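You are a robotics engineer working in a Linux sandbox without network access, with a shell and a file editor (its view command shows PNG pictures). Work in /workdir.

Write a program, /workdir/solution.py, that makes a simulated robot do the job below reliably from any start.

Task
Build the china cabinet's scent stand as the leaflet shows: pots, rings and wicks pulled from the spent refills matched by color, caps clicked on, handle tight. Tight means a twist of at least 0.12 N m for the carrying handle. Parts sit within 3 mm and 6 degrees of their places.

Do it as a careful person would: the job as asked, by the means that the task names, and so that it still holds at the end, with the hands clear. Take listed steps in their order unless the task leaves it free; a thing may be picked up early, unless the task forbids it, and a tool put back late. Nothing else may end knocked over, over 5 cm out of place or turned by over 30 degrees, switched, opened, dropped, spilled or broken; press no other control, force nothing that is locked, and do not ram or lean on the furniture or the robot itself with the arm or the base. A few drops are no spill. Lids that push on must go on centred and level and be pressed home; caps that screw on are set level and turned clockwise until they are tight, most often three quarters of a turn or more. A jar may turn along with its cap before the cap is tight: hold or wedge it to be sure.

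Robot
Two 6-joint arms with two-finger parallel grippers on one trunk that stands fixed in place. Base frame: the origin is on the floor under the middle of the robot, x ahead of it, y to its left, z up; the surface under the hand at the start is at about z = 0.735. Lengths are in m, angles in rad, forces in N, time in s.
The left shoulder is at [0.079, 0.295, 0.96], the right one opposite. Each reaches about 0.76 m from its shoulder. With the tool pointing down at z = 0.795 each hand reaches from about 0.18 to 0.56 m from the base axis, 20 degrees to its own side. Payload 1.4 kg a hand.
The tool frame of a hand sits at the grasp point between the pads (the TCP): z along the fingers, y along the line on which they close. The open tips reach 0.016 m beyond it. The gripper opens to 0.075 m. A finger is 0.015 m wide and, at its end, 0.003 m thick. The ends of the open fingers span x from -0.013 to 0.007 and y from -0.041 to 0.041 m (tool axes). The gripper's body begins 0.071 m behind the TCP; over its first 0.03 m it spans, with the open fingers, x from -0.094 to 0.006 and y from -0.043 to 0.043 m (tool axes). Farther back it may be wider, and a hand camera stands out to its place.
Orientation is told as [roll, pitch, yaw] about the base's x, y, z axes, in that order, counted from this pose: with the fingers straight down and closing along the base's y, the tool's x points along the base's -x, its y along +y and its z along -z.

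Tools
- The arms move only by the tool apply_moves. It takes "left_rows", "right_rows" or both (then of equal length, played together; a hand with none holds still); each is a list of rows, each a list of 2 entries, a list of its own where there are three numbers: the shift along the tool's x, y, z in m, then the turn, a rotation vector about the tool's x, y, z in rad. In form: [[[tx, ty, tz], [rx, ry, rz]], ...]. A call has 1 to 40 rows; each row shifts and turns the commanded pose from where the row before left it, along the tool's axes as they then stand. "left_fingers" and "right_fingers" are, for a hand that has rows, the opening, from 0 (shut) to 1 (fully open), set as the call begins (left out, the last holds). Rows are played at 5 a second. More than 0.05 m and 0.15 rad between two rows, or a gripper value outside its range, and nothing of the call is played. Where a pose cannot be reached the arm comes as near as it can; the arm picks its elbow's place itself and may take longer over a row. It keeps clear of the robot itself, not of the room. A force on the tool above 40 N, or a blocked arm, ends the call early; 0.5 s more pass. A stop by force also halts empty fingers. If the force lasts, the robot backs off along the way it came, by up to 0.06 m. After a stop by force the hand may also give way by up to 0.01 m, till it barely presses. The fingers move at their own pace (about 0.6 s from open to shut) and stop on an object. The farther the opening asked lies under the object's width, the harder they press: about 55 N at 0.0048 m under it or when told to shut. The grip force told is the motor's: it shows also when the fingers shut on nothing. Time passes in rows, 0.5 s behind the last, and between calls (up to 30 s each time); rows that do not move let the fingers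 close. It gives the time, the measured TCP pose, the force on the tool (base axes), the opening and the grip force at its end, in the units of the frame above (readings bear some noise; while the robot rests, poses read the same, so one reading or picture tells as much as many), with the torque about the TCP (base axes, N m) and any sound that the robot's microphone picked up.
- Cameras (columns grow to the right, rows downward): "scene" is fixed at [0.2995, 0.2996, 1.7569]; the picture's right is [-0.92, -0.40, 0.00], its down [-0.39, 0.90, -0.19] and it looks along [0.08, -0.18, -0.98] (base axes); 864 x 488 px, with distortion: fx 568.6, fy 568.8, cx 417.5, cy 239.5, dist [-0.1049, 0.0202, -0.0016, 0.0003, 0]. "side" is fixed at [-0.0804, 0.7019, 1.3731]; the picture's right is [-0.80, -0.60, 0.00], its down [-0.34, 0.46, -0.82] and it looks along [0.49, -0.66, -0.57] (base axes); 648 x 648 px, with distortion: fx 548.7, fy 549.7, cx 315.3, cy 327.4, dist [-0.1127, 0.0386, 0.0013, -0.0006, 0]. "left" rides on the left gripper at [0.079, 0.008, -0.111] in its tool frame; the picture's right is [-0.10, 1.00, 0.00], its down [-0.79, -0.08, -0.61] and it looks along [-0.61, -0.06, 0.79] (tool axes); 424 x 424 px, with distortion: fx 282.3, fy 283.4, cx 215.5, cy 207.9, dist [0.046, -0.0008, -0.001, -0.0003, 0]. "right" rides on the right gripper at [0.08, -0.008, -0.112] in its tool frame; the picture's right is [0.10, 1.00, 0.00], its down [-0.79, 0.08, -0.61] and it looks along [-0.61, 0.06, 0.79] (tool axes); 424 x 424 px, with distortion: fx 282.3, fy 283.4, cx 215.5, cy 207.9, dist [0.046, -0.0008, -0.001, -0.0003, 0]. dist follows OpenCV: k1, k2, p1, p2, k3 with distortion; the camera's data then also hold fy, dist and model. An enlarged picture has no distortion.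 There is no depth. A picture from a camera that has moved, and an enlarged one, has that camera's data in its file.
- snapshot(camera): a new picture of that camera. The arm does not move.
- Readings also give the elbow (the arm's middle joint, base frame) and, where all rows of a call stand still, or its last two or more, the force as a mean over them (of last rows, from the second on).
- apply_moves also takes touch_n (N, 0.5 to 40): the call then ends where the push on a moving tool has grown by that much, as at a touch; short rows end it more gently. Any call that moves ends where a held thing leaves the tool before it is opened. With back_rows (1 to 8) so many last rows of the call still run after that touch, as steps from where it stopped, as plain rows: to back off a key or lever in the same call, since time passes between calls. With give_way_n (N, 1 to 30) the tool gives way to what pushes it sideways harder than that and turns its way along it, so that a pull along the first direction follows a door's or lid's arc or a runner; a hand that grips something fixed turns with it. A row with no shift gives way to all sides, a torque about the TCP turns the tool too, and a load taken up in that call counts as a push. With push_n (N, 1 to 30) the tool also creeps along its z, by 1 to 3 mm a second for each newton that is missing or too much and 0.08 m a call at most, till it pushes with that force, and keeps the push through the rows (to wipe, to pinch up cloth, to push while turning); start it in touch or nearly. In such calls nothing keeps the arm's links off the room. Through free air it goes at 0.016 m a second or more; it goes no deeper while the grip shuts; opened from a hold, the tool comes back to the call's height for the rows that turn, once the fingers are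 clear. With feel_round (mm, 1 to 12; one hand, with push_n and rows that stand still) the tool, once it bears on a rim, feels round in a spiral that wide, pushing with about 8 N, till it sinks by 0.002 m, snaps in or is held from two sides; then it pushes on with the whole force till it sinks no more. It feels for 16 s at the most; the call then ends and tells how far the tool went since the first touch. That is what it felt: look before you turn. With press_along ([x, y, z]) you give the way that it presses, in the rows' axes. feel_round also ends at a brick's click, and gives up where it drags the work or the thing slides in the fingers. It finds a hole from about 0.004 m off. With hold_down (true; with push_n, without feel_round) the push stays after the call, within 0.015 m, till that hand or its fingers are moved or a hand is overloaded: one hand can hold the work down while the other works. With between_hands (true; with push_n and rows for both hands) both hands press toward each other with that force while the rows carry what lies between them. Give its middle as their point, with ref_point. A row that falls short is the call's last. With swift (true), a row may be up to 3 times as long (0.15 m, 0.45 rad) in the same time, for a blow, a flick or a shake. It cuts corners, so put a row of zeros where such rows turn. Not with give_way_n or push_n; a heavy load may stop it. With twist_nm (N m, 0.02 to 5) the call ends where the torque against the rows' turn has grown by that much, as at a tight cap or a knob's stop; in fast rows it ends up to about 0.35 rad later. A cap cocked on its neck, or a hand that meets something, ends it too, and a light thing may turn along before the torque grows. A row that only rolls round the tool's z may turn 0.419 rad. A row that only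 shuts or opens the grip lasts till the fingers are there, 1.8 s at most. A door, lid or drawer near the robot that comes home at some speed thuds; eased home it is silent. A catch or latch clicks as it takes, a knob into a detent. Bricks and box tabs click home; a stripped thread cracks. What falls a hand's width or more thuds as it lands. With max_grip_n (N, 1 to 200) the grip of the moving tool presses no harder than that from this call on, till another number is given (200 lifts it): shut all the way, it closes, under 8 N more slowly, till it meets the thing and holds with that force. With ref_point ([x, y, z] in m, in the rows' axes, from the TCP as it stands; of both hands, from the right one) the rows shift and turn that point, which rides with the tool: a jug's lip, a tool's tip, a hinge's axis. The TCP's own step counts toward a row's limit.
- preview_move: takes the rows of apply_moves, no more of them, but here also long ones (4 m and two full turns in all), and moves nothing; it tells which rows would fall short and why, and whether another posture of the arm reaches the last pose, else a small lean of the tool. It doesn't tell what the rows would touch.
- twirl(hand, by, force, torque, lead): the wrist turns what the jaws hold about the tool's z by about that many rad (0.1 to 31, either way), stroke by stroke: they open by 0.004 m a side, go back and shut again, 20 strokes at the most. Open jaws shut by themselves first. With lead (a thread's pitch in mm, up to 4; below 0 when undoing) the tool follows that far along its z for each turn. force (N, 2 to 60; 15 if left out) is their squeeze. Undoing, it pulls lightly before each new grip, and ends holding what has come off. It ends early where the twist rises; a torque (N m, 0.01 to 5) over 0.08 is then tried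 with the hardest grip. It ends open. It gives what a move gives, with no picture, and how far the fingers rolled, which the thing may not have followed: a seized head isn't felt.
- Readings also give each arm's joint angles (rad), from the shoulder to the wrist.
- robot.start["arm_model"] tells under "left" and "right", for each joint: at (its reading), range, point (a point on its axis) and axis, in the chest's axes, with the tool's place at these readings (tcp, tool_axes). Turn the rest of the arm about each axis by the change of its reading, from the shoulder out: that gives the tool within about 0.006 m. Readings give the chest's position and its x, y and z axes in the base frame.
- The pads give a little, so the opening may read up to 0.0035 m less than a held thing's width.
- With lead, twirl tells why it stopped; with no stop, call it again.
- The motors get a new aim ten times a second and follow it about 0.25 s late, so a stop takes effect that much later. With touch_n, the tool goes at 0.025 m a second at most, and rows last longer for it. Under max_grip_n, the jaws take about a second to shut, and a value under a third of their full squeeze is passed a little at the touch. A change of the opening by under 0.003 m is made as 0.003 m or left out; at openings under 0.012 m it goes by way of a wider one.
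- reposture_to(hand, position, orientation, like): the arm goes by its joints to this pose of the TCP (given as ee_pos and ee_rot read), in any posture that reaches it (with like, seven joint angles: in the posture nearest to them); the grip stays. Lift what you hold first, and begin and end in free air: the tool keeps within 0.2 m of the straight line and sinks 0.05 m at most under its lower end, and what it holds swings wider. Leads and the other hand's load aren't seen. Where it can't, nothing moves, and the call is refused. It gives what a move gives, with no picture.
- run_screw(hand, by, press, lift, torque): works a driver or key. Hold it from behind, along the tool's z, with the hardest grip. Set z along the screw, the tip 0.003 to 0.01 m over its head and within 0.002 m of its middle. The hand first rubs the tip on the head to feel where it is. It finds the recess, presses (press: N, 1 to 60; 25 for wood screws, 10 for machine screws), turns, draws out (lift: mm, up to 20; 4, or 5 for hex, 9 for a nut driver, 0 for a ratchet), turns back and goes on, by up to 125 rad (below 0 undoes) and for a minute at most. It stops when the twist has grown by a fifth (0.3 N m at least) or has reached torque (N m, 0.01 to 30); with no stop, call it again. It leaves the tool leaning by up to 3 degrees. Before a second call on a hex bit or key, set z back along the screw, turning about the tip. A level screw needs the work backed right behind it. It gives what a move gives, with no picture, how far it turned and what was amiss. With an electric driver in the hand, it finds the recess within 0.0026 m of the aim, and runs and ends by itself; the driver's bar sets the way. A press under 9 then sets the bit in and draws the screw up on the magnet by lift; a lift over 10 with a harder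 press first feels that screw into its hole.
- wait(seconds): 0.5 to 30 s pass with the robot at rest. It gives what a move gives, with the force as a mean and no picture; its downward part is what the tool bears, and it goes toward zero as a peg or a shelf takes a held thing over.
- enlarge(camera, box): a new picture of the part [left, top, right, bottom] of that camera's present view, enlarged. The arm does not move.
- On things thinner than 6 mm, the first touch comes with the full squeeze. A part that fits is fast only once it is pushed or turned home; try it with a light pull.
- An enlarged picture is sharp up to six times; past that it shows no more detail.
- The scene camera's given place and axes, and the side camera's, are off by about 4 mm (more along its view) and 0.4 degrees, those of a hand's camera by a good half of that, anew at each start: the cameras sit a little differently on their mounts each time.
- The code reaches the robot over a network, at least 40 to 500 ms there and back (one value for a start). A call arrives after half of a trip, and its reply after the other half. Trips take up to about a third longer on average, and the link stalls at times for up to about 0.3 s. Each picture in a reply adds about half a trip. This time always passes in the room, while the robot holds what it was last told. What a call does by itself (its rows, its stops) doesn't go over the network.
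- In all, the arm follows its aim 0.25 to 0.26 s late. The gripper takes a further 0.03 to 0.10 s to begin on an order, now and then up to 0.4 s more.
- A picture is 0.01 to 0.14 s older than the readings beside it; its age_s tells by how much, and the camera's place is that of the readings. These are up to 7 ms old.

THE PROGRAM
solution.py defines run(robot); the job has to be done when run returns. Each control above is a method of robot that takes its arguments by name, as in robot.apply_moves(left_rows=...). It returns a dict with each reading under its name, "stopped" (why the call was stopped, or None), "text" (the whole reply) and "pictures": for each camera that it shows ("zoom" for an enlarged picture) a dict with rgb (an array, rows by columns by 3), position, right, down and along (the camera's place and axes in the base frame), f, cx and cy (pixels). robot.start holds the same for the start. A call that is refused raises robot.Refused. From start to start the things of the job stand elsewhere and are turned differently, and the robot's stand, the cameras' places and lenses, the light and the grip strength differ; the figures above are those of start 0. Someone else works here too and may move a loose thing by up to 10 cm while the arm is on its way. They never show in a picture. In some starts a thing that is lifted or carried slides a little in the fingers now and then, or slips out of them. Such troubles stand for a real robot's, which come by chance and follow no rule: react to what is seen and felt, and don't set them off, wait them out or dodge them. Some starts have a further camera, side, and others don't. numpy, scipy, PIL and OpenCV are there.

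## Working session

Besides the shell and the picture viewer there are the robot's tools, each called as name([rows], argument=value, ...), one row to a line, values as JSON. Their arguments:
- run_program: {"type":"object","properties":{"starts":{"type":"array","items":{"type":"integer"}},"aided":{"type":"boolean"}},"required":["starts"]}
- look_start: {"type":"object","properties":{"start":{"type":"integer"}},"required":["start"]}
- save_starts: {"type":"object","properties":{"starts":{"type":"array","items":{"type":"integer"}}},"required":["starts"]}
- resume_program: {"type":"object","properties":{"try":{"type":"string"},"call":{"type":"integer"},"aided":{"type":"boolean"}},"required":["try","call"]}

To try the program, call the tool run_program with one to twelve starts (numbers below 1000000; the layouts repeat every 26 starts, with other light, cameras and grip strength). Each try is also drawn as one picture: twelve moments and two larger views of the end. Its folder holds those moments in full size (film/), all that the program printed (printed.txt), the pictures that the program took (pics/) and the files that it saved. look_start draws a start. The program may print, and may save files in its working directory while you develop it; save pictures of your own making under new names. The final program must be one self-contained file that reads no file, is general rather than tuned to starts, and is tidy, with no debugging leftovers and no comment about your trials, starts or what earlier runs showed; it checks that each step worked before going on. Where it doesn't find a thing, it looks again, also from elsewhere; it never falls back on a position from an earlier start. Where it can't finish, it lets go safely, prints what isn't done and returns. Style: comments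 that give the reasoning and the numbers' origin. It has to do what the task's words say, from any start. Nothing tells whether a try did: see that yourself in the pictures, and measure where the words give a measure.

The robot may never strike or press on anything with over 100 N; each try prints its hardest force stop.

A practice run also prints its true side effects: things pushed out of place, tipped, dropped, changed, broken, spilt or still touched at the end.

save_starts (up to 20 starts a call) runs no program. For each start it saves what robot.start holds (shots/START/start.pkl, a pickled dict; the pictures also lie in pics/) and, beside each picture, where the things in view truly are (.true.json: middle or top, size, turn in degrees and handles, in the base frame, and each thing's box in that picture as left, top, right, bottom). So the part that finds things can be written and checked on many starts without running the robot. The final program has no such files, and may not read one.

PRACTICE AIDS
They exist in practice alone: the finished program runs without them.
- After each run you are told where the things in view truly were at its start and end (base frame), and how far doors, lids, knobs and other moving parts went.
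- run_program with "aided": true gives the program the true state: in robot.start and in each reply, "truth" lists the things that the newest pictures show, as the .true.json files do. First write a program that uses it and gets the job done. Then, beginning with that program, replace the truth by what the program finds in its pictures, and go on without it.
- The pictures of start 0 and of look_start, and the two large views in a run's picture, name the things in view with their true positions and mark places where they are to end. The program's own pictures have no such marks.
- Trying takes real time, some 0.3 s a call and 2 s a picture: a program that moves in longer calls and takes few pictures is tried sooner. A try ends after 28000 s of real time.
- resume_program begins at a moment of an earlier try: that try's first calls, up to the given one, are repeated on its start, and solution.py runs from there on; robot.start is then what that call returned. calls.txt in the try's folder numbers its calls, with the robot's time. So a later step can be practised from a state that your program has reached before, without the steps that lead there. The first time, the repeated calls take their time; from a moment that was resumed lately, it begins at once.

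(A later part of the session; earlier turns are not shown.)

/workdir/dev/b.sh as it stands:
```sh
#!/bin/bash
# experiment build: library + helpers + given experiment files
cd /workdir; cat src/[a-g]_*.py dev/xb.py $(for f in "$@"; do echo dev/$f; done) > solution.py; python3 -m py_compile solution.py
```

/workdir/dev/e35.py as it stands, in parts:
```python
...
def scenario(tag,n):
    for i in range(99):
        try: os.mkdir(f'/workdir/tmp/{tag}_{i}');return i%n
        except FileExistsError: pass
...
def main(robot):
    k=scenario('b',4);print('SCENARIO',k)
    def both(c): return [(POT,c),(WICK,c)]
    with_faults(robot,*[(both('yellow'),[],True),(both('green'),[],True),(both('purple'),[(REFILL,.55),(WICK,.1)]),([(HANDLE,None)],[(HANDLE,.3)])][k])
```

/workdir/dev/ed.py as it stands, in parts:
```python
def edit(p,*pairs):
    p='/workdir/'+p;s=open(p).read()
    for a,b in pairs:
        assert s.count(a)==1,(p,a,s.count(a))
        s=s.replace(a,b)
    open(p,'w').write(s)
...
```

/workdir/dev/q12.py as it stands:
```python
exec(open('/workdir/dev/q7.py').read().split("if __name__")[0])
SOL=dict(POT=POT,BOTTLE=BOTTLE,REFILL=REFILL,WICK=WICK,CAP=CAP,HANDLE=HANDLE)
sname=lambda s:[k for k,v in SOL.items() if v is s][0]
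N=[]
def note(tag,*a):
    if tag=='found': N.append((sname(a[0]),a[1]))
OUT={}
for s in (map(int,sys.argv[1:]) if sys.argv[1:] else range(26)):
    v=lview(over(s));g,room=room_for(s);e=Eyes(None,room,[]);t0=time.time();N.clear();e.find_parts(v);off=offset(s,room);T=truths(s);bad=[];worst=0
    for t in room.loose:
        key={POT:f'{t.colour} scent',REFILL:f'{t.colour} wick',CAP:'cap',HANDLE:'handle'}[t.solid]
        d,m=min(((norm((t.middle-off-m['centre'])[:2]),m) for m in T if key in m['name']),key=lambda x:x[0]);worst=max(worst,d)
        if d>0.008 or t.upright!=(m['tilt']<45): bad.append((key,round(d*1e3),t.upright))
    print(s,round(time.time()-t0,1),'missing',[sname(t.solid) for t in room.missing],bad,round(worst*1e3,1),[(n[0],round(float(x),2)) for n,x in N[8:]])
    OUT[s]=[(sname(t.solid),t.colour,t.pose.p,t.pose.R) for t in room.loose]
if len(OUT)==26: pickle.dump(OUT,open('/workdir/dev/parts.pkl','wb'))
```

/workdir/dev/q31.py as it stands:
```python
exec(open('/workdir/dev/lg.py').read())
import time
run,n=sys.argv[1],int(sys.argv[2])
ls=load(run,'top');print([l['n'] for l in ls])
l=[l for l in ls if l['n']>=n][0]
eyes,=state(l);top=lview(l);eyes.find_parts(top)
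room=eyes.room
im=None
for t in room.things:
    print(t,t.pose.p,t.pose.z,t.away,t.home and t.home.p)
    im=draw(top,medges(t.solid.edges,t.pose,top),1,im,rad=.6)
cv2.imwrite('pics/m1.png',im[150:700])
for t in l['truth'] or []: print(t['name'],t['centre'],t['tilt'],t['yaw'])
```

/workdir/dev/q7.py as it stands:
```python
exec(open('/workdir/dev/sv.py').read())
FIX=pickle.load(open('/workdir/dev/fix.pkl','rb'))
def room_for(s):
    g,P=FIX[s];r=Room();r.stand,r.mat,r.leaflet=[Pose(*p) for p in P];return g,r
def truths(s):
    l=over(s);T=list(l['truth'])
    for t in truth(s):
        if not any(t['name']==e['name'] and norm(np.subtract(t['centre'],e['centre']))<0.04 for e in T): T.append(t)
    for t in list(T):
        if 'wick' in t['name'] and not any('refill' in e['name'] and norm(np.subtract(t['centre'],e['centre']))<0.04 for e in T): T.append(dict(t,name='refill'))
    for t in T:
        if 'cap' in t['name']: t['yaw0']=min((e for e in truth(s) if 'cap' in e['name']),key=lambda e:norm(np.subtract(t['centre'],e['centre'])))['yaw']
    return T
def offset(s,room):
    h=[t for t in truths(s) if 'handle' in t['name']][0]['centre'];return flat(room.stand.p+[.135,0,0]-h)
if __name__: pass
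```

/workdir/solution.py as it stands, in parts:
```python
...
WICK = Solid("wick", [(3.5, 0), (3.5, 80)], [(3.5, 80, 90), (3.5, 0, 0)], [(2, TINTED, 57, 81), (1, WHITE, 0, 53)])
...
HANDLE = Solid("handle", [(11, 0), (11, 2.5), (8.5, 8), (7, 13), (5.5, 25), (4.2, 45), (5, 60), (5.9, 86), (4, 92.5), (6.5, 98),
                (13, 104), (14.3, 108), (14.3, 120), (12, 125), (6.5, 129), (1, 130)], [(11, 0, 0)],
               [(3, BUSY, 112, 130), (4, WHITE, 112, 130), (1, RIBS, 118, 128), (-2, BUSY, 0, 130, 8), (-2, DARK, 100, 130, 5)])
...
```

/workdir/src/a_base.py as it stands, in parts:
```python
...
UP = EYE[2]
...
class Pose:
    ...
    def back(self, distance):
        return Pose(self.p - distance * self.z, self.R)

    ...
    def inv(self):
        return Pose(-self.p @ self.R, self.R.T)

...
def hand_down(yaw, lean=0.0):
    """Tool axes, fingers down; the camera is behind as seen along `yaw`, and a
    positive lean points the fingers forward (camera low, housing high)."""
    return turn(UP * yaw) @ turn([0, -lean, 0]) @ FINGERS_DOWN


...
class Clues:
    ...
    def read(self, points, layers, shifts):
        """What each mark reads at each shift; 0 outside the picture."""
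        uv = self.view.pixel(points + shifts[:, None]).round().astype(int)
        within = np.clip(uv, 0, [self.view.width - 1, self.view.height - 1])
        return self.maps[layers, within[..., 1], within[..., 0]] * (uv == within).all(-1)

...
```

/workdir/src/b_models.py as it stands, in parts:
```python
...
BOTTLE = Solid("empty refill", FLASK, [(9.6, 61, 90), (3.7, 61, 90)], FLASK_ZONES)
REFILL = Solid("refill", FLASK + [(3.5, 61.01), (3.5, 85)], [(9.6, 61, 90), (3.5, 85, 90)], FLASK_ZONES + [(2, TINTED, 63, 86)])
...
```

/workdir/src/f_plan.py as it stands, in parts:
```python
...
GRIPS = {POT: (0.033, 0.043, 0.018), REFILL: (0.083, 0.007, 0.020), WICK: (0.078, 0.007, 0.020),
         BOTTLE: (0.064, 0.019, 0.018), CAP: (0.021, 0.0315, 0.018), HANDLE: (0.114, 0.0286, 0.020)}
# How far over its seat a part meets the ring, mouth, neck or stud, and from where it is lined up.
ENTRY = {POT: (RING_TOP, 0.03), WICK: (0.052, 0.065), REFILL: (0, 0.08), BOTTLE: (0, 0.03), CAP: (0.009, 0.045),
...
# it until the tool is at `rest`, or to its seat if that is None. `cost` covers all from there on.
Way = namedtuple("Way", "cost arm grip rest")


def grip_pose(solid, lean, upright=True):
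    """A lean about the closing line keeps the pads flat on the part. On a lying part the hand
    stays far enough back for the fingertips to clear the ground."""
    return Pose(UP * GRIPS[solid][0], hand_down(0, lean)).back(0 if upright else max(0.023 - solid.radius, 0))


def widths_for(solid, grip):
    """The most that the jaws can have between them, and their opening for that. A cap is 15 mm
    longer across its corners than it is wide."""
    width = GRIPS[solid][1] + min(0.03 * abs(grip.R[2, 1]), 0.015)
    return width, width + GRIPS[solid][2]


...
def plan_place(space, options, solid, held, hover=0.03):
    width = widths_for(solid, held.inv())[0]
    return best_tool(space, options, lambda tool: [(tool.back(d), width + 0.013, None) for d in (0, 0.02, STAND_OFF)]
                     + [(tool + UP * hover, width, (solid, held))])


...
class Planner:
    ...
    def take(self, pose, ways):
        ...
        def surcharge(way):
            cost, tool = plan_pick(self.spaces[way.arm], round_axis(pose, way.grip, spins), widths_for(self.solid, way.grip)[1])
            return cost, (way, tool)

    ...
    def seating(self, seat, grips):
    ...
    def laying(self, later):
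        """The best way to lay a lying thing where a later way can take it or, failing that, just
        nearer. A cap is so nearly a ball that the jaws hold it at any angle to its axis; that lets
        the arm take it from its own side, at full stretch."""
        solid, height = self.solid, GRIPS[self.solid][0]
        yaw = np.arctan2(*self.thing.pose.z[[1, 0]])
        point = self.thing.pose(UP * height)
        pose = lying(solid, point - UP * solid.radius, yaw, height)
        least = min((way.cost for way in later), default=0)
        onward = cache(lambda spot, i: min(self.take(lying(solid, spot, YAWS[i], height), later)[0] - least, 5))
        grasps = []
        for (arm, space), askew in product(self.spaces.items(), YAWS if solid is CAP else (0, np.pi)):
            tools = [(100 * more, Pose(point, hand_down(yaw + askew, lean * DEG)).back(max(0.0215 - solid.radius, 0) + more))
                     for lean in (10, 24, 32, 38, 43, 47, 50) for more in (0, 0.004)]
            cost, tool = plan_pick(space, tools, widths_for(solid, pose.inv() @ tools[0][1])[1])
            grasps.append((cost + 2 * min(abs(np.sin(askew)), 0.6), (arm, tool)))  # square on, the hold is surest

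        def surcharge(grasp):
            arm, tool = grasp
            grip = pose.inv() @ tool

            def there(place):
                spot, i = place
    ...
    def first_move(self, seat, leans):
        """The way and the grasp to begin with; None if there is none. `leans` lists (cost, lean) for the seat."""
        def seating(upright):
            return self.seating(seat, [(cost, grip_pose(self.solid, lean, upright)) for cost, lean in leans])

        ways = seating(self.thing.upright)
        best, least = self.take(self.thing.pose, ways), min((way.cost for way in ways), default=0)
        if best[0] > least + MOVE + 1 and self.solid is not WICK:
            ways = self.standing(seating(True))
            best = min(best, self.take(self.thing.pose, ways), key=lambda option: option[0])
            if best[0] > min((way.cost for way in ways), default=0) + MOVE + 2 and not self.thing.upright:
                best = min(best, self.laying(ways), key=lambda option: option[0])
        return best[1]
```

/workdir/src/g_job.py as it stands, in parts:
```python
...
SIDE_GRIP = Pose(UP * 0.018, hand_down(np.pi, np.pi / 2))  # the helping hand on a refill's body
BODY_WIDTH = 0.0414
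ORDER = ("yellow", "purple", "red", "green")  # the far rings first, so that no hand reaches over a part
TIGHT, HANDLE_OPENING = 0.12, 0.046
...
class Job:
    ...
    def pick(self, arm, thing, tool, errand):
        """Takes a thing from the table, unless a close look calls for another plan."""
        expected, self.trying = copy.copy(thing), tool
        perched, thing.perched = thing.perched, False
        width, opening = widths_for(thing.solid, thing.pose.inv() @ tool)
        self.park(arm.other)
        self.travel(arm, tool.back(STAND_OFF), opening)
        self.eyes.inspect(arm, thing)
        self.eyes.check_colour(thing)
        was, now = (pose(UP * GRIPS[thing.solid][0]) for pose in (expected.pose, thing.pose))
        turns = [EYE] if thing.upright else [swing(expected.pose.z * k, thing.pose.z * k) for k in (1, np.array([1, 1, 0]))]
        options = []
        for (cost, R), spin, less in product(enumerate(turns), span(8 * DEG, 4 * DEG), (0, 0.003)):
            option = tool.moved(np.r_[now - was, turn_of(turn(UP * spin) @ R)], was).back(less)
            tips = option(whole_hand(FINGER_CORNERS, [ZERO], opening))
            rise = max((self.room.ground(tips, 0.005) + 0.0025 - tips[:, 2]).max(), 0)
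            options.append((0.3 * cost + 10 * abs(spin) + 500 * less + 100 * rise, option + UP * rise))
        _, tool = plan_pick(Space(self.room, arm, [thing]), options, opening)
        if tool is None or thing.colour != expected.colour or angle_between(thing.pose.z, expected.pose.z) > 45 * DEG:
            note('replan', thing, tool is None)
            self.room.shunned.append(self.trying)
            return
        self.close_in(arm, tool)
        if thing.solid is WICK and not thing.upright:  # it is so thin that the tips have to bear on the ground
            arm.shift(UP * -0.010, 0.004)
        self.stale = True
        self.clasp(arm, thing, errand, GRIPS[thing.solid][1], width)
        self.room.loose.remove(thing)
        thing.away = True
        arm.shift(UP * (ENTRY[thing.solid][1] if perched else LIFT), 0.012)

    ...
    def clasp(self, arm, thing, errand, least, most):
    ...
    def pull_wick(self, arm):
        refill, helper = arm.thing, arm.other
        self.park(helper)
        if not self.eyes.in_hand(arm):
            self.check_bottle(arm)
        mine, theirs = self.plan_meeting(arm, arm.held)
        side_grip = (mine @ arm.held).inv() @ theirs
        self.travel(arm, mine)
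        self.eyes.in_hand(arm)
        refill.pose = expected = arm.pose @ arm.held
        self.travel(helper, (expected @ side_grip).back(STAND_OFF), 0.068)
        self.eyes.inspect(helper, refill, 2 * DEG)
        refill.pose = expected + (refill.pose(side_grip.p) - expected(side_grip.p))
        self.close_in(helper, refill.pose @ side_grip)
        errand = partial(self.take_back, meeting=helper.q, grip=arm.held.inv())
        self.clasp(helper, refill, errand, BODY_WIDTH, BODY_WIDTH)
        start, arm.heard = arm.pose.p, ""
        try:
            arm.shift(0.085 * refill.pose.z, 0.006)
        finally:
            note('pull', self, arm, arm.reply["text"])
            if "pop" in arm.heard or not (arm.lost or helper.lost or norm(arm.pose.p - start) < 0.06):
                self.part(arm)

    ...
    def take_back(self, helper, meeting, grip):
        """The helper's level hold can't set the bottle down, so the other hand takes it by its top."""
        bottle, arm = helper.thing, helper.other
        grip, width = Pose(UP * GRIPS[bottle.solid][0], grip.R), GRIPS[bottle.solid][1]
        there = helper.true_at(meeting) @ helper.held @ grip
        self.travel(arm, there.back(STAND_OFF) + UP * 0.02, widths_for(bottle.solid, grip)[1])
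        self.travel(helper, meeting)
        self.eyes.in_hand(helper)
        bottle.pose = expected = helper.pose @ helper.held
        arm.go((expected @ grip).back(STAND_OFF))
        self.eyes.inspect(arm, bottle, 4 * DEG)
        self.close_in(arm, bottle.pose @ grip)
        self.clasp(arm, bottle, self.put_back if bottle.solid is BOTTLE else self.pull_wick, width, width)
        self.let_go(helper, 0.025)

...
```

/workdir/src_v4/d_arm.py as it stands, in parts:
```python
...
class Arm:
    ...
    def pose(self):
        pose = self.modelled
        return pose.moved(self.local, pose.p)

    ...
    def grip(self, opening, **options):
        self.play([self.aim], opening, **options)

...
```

```bash
cd /workdir; python3 - <<'E'
exec(open('dev/ed.py').read())
edit('src/f_plan.py',
('''# How far over its seat a part meets''','''BODY_GRIP = (0.024, 0.0414, 0.018)
# How far over its seat a part meets'''),
('''def grip_pose(solid, lean, upright=True):''','''def grip_figures(solid, upright=True):
    """A fallen refill may rest on its top, so it is taken by its body."""
    return GRIPS[solid] if upright or solid not in (REFILL, BOTTLE) else BODY_GRIP


def grip_pose(solid, lean, upright=True):'''),
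('''    return Pose(UP * GRIPS[solid][0], hand_down(0, lean)).back(0 if upright else max(0.023 - solid.radius, 0))
''','''    return Pose(UP * grip_figures(solid, upright)[0], hand_down(0, lean)).back(0 if upright else max(0.023 - solid.radius, 0))
'''),
('''def widths_for(solid, grip):
    """The most that the jaws can have between them, and their opening for that. A cap is 15 mm
    longer across its corners than it is wide."""
    width = GRIPS[solid][1] + min(0.03 * abs(grip.R[2, 1]), 0.015)
    return width, width + GRIPS[solid][2]
''','''def jaws_for(solid, grip):
    """The least and the most that the jaws can have between them, and their opening for that.
    A cap is 15 mm longer across its corners than it is wide."""
    _, least, more = grip_figures(solid, upright=grip.p[2] > 0.7 * solid.height)
    most = least + min(0.03 * abs(grip.R[2, 1]), 0.015)
    return Jaws(least, most, most + more)
'''),
('''Way = namedtuple("Way", "cost arm grip rest")
''','''Way = namedtuple("Way", "cost arm grip rest")
Jaws = namedtuple("Jaws", "least most opening")
'''),
("widths_for(solid, held.inv())[0]","jaws_for(solid, held.inv()).most"),
("widths_for(self.solid, way.grip)[1]","jaws_for(self.solid, way.grip).opening"),
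("widths_for(solid, pose.inv() @ tools[0][1])[1]","jaws_for(solid, pose.inv() @ tools[0][1]).opening"),
("solid, height = self.solid, GRIPS[self.solid][0]","solid, height = self.solid, grip_figures(self.solid, False)[0]"),
('''        ways = seating(self.thing.upright)
''','''        ways = seating(self.thing.upright) if self.thing.upright or self.solid is not REFILL else []
'''))
edit('src/g_job.py',
('''        width, opening = widths_for(thing.solid, thing.pose.inv() @ tool)
''','''        least, most, opening = jaws_for(thing.solid, thing.pose.inv() @ tool)
'''),
("pose(UP * GRIPS[thing.solid][0]) for pose","pose(UP * grip_figures(thing.solid, expected.upright)[0]) for pose"),
("self.clasp(arm, thing, errand, GRIPS[thing.solid][1], width)","self.clasp(arm, thing, errand, least, most)"),
("widths_for(bottle.solid, grip)[1]","jaws_for(bottle.solid, grip).opening"),
("BODY_WIDTH = 0.0414\n",""),
("BODY_WIDTH, BODY_WIDTH)","BODY_GRIP[1], BODY_GRIP[1])"))
E
grep -n "widths_for" src/* dev/mock.py; grep -E "plan|Setback|FAULT|clasp|down|replan|close .*handle" runs/034_start58/notes.txt | cut -c1-210 | sed -n '1,22p'; python3 dev/q31.py 034_start58 200 | grep -i -E "handle|^\["
```

```text
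[  34 t   74 r  117 c  17] plan handle left cost 0.1 at [0.5676 0.1112 0.808 ] rest None
[  38 t   85 r  129 c  17]   close left handle  score 0.84 share 0.69/198 moved [3.  2.9 0.2] [ 0.6  0.6 -0. ] est-true [ 5.5 17.1  0.2] tilt 0.9/0 yaw -48/0.0
[  44 t   93 r  137 c  17] clasp left handle lean 27 w 0.0267
[  45 t   94 r  140 c  17] FAULT: dropping handle
Setback: the handle has slipped from the left hand.
[  59 t  108 r  187 c  33] plan handle left cost 1.1 at [0.572  0.0849 0.7573] rest [0.3328 0.4355 0.763 ]
[  62 t  133 r  205 c  34]   close left handle  score 0.89 share 0.65/140 moved [-4.   5.2 -0.6] [-0.2 -2.3 -5.2] est-true [-12.   17.1   5.7] tilt 87.7/92 yaw -5/87.0
[  63 t  133 r  207 c  35]   close left handle  score 0.83 share 0.51/138 moved [-3.7  5.4 -1.3] [-0.  -6.2 -0.9] est-true [-11.7  17.2   5. ] tilt 83.8/92 yaw -1/87.0
[  67 t  140 r  213 c  35] clasp left handle lean 42 w 0.0
Setback: the fingers shut to 0.0 mm on the handle.
[  79 t  151 r  256 c  50] plan handle left cost 1.1 at [0.5836 0.0532 0.7493] rest [0.3328 0.4355 0.763 ]
[  82 t  176 r  274 c  51]   close left handle  score 0.88 share 0.70/162 moved [ 7.5 -6.2  1.4] [-0.2 -1.9  8.6] est-true [ 2.1 15.9 -0.3] tilt 88.1/92 yaw -6/-97.0
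[  86 t  181 r  282 c  51] clasp left handle lean 40 w 0.0275
[  92 t  197 r  309 c  51] down left handle [0.3344 0.3259 0.7569]
[ 100 t  200 r  335 c  64] plan handle left cost 1.5 at [0.3388 0.3901 0.7573] rest [0.4763 0.3488 0.8624]
[ 103 t  220 r  351 c  65]   close left handle  score 0.94 share 0.58/122 moved [-7.4  0.5 -0.1] [-3.3  0.1 -1.9] est-true [-5.6 12.6  1.2] tilt 93.3/88 yaw 88/-2.0
[ 104 t  220 r  354 c  66]   close left handle  score 0.95 share 0.60/111 moved [-6.5 -1.3  0.1] [-16.2   0.   -0.2] est-true [-4.7 10.8  1.4] tilt 106.2/88 yaw 90/-2.0
[ 107 t  226 r  360 c  66] clasp left handle lean 42 w 0.027
[ 110 t  236 r  379 c  66]   close left handle held score 0.93 share 0.82/102 moved [-0.1 -0.3  0.6] [-0.6  1.2 -0.4] est-true [-3.7 16.6  2.1] tilt 2.0/6 yaw 14/-94.0
[ 114 t  242 r  389 c  66] down left handle [0.4864 0.3493 0.743 ]
[ 125 t  268 r  434 c  80]   close left handle  score 0.84 share 0.51/100 moved [-5.3  1.9 -1. ] [-0.3  0.7  6.5] est-true [ 4.  15.3  0.3] tilt 89.2/88 yaw -159/-70.0
[ 126 t  268 r  437 c  81]   close left handle  score 0.85 share 0.47/104 moved [-8.8  0.4 -3.4] [ 1.8 -6.9 10.8] est-true [ 0.5 13.8 -2.1] tilt 97.1/88 yaw -154/-70.0
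[9, 59, 79, 100, 122, 138, 146, 154, 162, 170, 178, 186, 194, 202, 210, 218, 226, 234]
handle [0.4769 0.3766 0.7573] [-0.866 -0.5    0.   ] True [0.5699 0.1148 0.7432]
carrying handle [0.414, 0.324, 0.756] 88 -60.0
```

View /workdir/pics/m1.png

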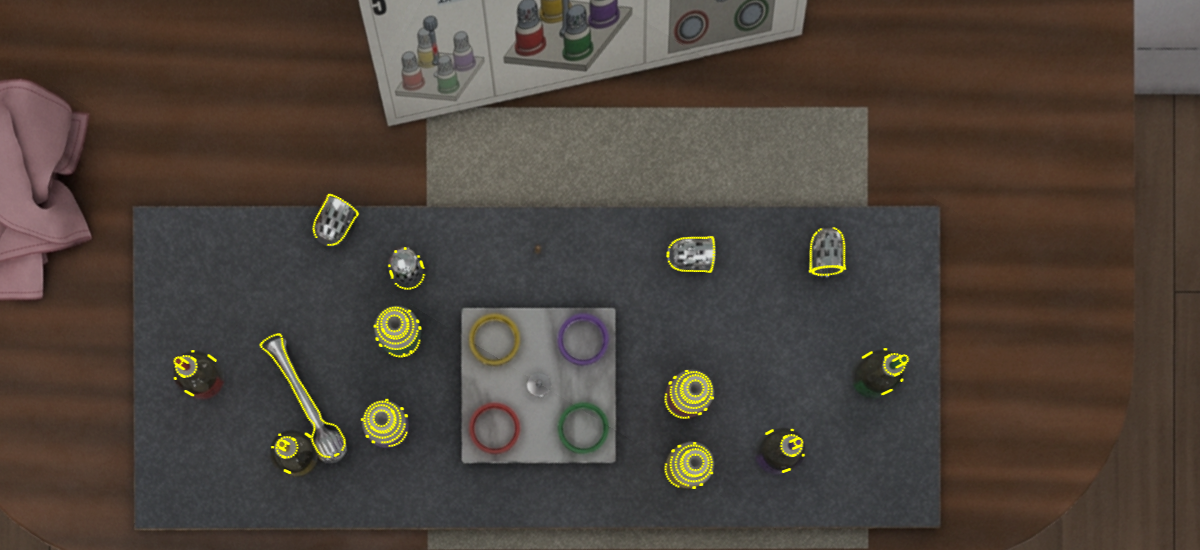

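```bash
cd /workdir; for d in runs/02[4-9]_* runs/03[0-1]_*; do [ -f $d/notes.txt ] && { echo "$d: $(grep -c clasp $d/notes.txt) clasps: $(grep -E 'Setback' $d/notes.txt | sed 's/Setback: the //' | cut -c1-60 | uniq -c | head -6 | tr -s ' ' | tr '\n' '|')"; }; done
```

```text
runs/028_start104: 30 clasps:  4 left arm stopped: out of reach.|
runs/028_start105: 30 clasps:  1 left arm stopped: stopped in row 6 (left hand): the held thi| 2 left arm stopped: out of reach.|
runs/028_start107: 29 clasps:  1 red pot is not where it was.|
runs/028_start108: 27 clasps:  1 cap is not where it was.| 1 right arm stopped: stopped in row 1 (right hand): the held t|
runs/028_start110: 26 clasps: 
runs/028_start115: 24 clasps:  1 left arm stopped: stopped in row 4 (left hand): the held thi| 9 cap is out of reach.|
runs/028_start117: 28 clasps:  1 stand is not where it was.| 2 left arm stopped: out of reach.|
runs/028_start126: 24 clasps: 
runs/030_start18: 1 clasps: 
runs/030_start19: 1 clasps: 
runs/030_start35: 1 clasps: 
runs/030_start9: 1 clasps: 
runs/031_start111: 33 clasps:  1 left arm stopped: stopped in row 7 (left hand): the held thi| 1 right arm stopped: stopped in row 4 (right hand): the held t|
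runs/031_start112: 29 clasps: 
runs/031_start113: 29 clasps: 
runs/031_start114: 29 clasps:  2 cap is not where it was.|
runs/031_start116: 28 clasps:  1 red pot is not where it was.|
runs/031_start119: 31 clasps:  3 cap is not where it was.|
runs/031_start120: 29 clasps: 
runs/031_start122: 28 clasps:  1 yellow pot is not where it was.|
runs/031_start123: 10 clasps:  1 fingers shut to 5.7 mm on the purple refill.| 1 fingers shut to 5.5 mm on the purple refill.|
runs/031_start124: 29 clasps: 
runs/031_start128: 27 clasps:  1 cap is not where it was.| 1 fingers miss the handle.|
runs/031_start129: 30 clasps:  1 cap is not where it was.|
```

```bash
cd /workdir; for s in 028_start105 028_start108 028_start115 031_start111; do echo == $s; grep -B4 -A5 "the held thi" runs/$s/notes.txt | grep -v "stand" | cut -c1-190; done; echo == 128; grep -B5 -A6 "miss the handle" runs/031_start128/notes.txt | cut -c1-150
```

```text
== 028_start105
[ 103 t  147 r  236 c  44] survey loose 11 built 2 missing []
[ 103 t  147 r  237 c  44] plan red pot left cost 0.0 at [ 0.4773 -0.0652  0.7732] rest None
[ 106 t  163 r  245 c  45]   close left red pot  score 0.84 share 0.85/223 moved [-1.4 -1.  -0.5] [-0.  -0.1  0. ] est-true [-5.1 -7.1 -0.3] tilt 0.1/0 yaw 180/-56.0
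[ 109 t  167 r  250 c  45] clasp left red pot lean 20 w 0.0413
Setback: the left arm stopped: stopped in row 6 (left hand): the held thing left the tool; the commanded pose is now the measured one.
[ 123 t  180 r  285 c  54] survey loose 11 built 2 missing []
[ 123 t  180 r  286 c  54] plan red pot right cost 0.0 at [ 0.4736 -0.068   0.7732] rest None
[ 126 t  196 r  297 c  54]   close right red pot  score 0.82 share 0.84/223 moved [-1.1  1.7 -0.5] [ 0.   0.2 -0. ] est-true [-5.5 -5.3 -0.3] tilt 0.2/0 yaw -15/-50.0
[ 132 t  202 r  305 c  54] clasp right red pot lean 20 w 0.0409
== 028_start108
[ 677 t 1099 r 1813 c 234] survey loose 5 built 12 missing []
[ 677 t 1099 r 1813 c 235] plan handle right cost 0.2 at [ 0.56   -0.0019  0.808 ] rest None
[ 680 t 1109 r 1820 c 235]   close right handle  score 0.85 share 0.70/180 moved [-3.3 -0.  -0.3] [ 0.3 -0.1 -0. ] est-true [-8.2  1.  -0.3] tilt 0.3/0 yaw -105/0.0
[ 686 t 1115 r 1827 c 235] clasp right handle lean 33 w 0.0277
Setback: the right arm stopped: stopped in row 1 (right hand): the held thing left the tool; the commanded pose is now the measured one.
[ 698 t 1128 r 1852 c 238] survey loose 5 built 12 missing []
[ 698 t 1128 r 1852 c 238] plan handle right cost 0.2 at [ 0.5597 -0.0016  0.808 ] rest None
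[ 701 t 1137 r 1860 c 238]   close right handle  score 0.86 share 0.69/178 moved [-2.4 -0.7 -0.3] [ 0.3 -0.1 -0. ] est-true [-7.7  0.7 -0.3] tilt 0.3/0 yaw -107/-6.0
[ 706 t 1143 r 1865 c 238] clasp right handle lean 33 w 0.0272
== 028_start115
[ 560 t  927 r 1532 c 177] survey loose 6 built 11 missing []
[ 560 t  927 r 1535 c 179] plan cap left cost 0.6 at [ 0.6038 -0.0524  0.7594] rest [0.4777 0.252  0.7631]
[ 563 t  939 r 1548 c 182]   close left cap  score 0.77 share 0.78/205 moved [-2.1  0.2  1.4] [-0.5  2.4 -3.3] est-true [-5.3 -0.2  1.8] tilt 88.7/89 yaw 132/38.0
[ 569 t  949 r 1554 c 182] clasp left cap lean 41 w 0.0309
Setback: the left arm stopped: stopped in row 4 (left hand): the held thing left the tool; the commanded pose is now the measured one.
[ 578 t  961 r 1572 c 185] survey loose 6 built 11 missing []
Setback: the cap is out of reach.
[ 582 t  967 r 1586 c 189] survey loose 6 built 11 missing []
== 031_start111
[ 102 t  139 r  246 c  36] survey loose 11 built 2 missing []
[ 102 t  139 r  247 c  36] plan red pot left cost 0.0 at [0.4919 0.0213 0.7732] rest None
[ 105 t  152 r  257 c  37]   close left red pot  score 0.85 share 0.86/222 moved [-0.4  0.3  0.3] [-0.6 -0.2  0. ] est-true [-1.5 -5.4  0.4] tilt 0.6/0 yaw 113/48.0
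[ 111 t  158 r  265 c  37] clasp left red pot lean 19 w 0.0418
[ 113 t  162 r  270 c  37] STOP left [-0.48    0.407   1.663   0.609   0.0048 -0.002 ] 14 [-0.3325  0.2925  2.1459  0.3359 -0.0189 -0.0965] ['stopped in row 7 (left hand): the held thing lef
Setback: the left arm stopped: stopped in row 7 (left hand): the held thing left the tool; the commanded pose is now the measured one.
[ 125 t  170 r  309 c  48] survey loose 11 built 2 missing []
[ 125 t  170 r  312 c  49] plan red pot right cost 0.3 at [ 0.4576 -0.0071  0.7646] rest [0.3278 0.0232 0.7646]
[ 128 t  189 r  325 c  50]   close right red pot  score 0.77 share 0.85/224 moved [-1.3  1.7 -2.4] [-0.4  0.1  4.9] est-true [-2.7 -3.4 -2.8] tilt 89.6/90 yaw -100/-11.0
[ 132 t  194 r  332 c  50] clasp right red pot lean 10 w 0.0411
[ 133 t  196 r  336 c  50] STOP right [ 0.658   1.035   0.953   1.007  -0.1468 -0.731 ] 4 [ 0.6628  1.0288  0.9759  0.9862 -0.1433 -0.7322] ['stopped in row 4 (right hand): the held thing le
Setback: the right arm stopped: stopped in row 4 (right hand): the held thing left the tool; the commanded pose is now the measured one.
[ 145 t  206 r  387 c  62] survey loose 11 built 2 missing []
[ 145 t  206 r  389 c  63] plan red pot right cost 0.3 at [ 0.4547 -0.008   0.7646] rest [0.3278 0.0232 0.7646]
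[ 148 t  225 r  403 c  63]   close right red pot  score 0.73 share 0.85/220 moved [-1.9  2.2 -3.6] [-0.3  0.1  3.7] est-true [-3.2 -2.9 -3. ] tilt 89.7/90 yaw -101/-12.0
[ 154 t  231 r  411 c  63] clasp right red pot lean 32 w 0.0409
== 128
[ 753 t 1263 r 2234 c 259] stroke turned 943 stops 0 T [ 0.06 -0.01  0.03]
[ 757 t 1277 r 2262 c 259] stroke turned 1135 stops 0 T [ 0.05 -0.08  0.09]
[ 762 t 1297 r 2309 c 259] stroke turned 1327 stops 0 T [-0.12 -0.19  0.04]
[ 766 t 1314 r 2335 c 259] STOP left [-0.337   0.384   1.82    0.33    0.0768  0.134 ] 40 [-0.2564  0.4536  1.699   0.5335  0.4026  0.7302] ['stopped 
[ 766 t 1314 r 2335 c 259] stroke turned 1431 stops 1 T [ 0.02  0.06 -0.13]
Setback: the fingers miss the handle.
[ 777 t 1326 r 2358 c 261] check stand share 0.69/480 [ 0.5 -0.6] -0.1
[ 777 t 1326 r 2359 c 262] survey loose 4 built 13 missing []
[ 780 t 1336 r 2367 c 263]   stand left moved [ 0.1  0.6 -0.3]
[ 785 t 1343 r 2381 c 263] STOP left [-0.363   0.71    1.229   0.993   0.0628  0.309 ] 30 [-0.3844  0.7162  1.241   1.1981  0.1819  1.8577] ['stopped 
[ 785 t 1343 r 2381 c 263] stroke turned 1443 stops 1 T [-0.02  0.05  0.  ]
[ 789 t 1350 r 2393 c 263] STOP left [-0.325   0.714   1.232   1.21   -0.1552 -1.735 ] 40 [-0.3704  0.724   1.2298  1.0099  0.106   0.6047] ['stopped 
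```

```bash
cd /workdir; python3 - <<'E'
s=open('dev/e35.py').read()
s=s.replace("k=scenario('b',4)","k=scenario('c',4)").replace("(both('purple'),[(REFILL,.55),(WICK,.1)]),([(HANDLE,None)],[(HANDLE,.3)])","(both('purple'),[(REFILL,.55)]),(both('red'),[(REFILL,.3)])")
open('dev/e35.py','w').write(s)
E
OMP_NUM_THREADS=1 timeout 500 python3 dev/q12.py 2>&1 | tail -4; dev/b.sh e35.py; tail -3 solution.py
```

```text
22 3.2 missing [] [] 3.1 [('C', 0.81), ('C', 0.8), ('H', 0.79), ('C', 0.75), ('C', 0.74)]
23 4.1 missing [] [] 2.5 [('C', 0.79), ('C', 0.77), ('C', 0.77), ('C', 0.76), ('H', 0.76)]
24 3.8 missing [] [] 2.6 [('C', 0.78), ('C', 0.77), ('C', 0.77), ('C', 0.75), ('H', 0.71)]
25 4.1 missing [] [] 2.6 [('C', 0.82), ('C', 0.81), ('C', 0.8), ('H', 0.75), ('C', 0.75)]
    k=scenario('c',4);print('SCENARIO',k)
    def both(c): return [(POT,c),(WICK,c)]
    with_faults(robot,*[(both('yellow'),[],True),(both('green'),[],True),(both('purple'),[(REFILL,.55)]),(both('red'),[(REFILL,.3)])][k])
```

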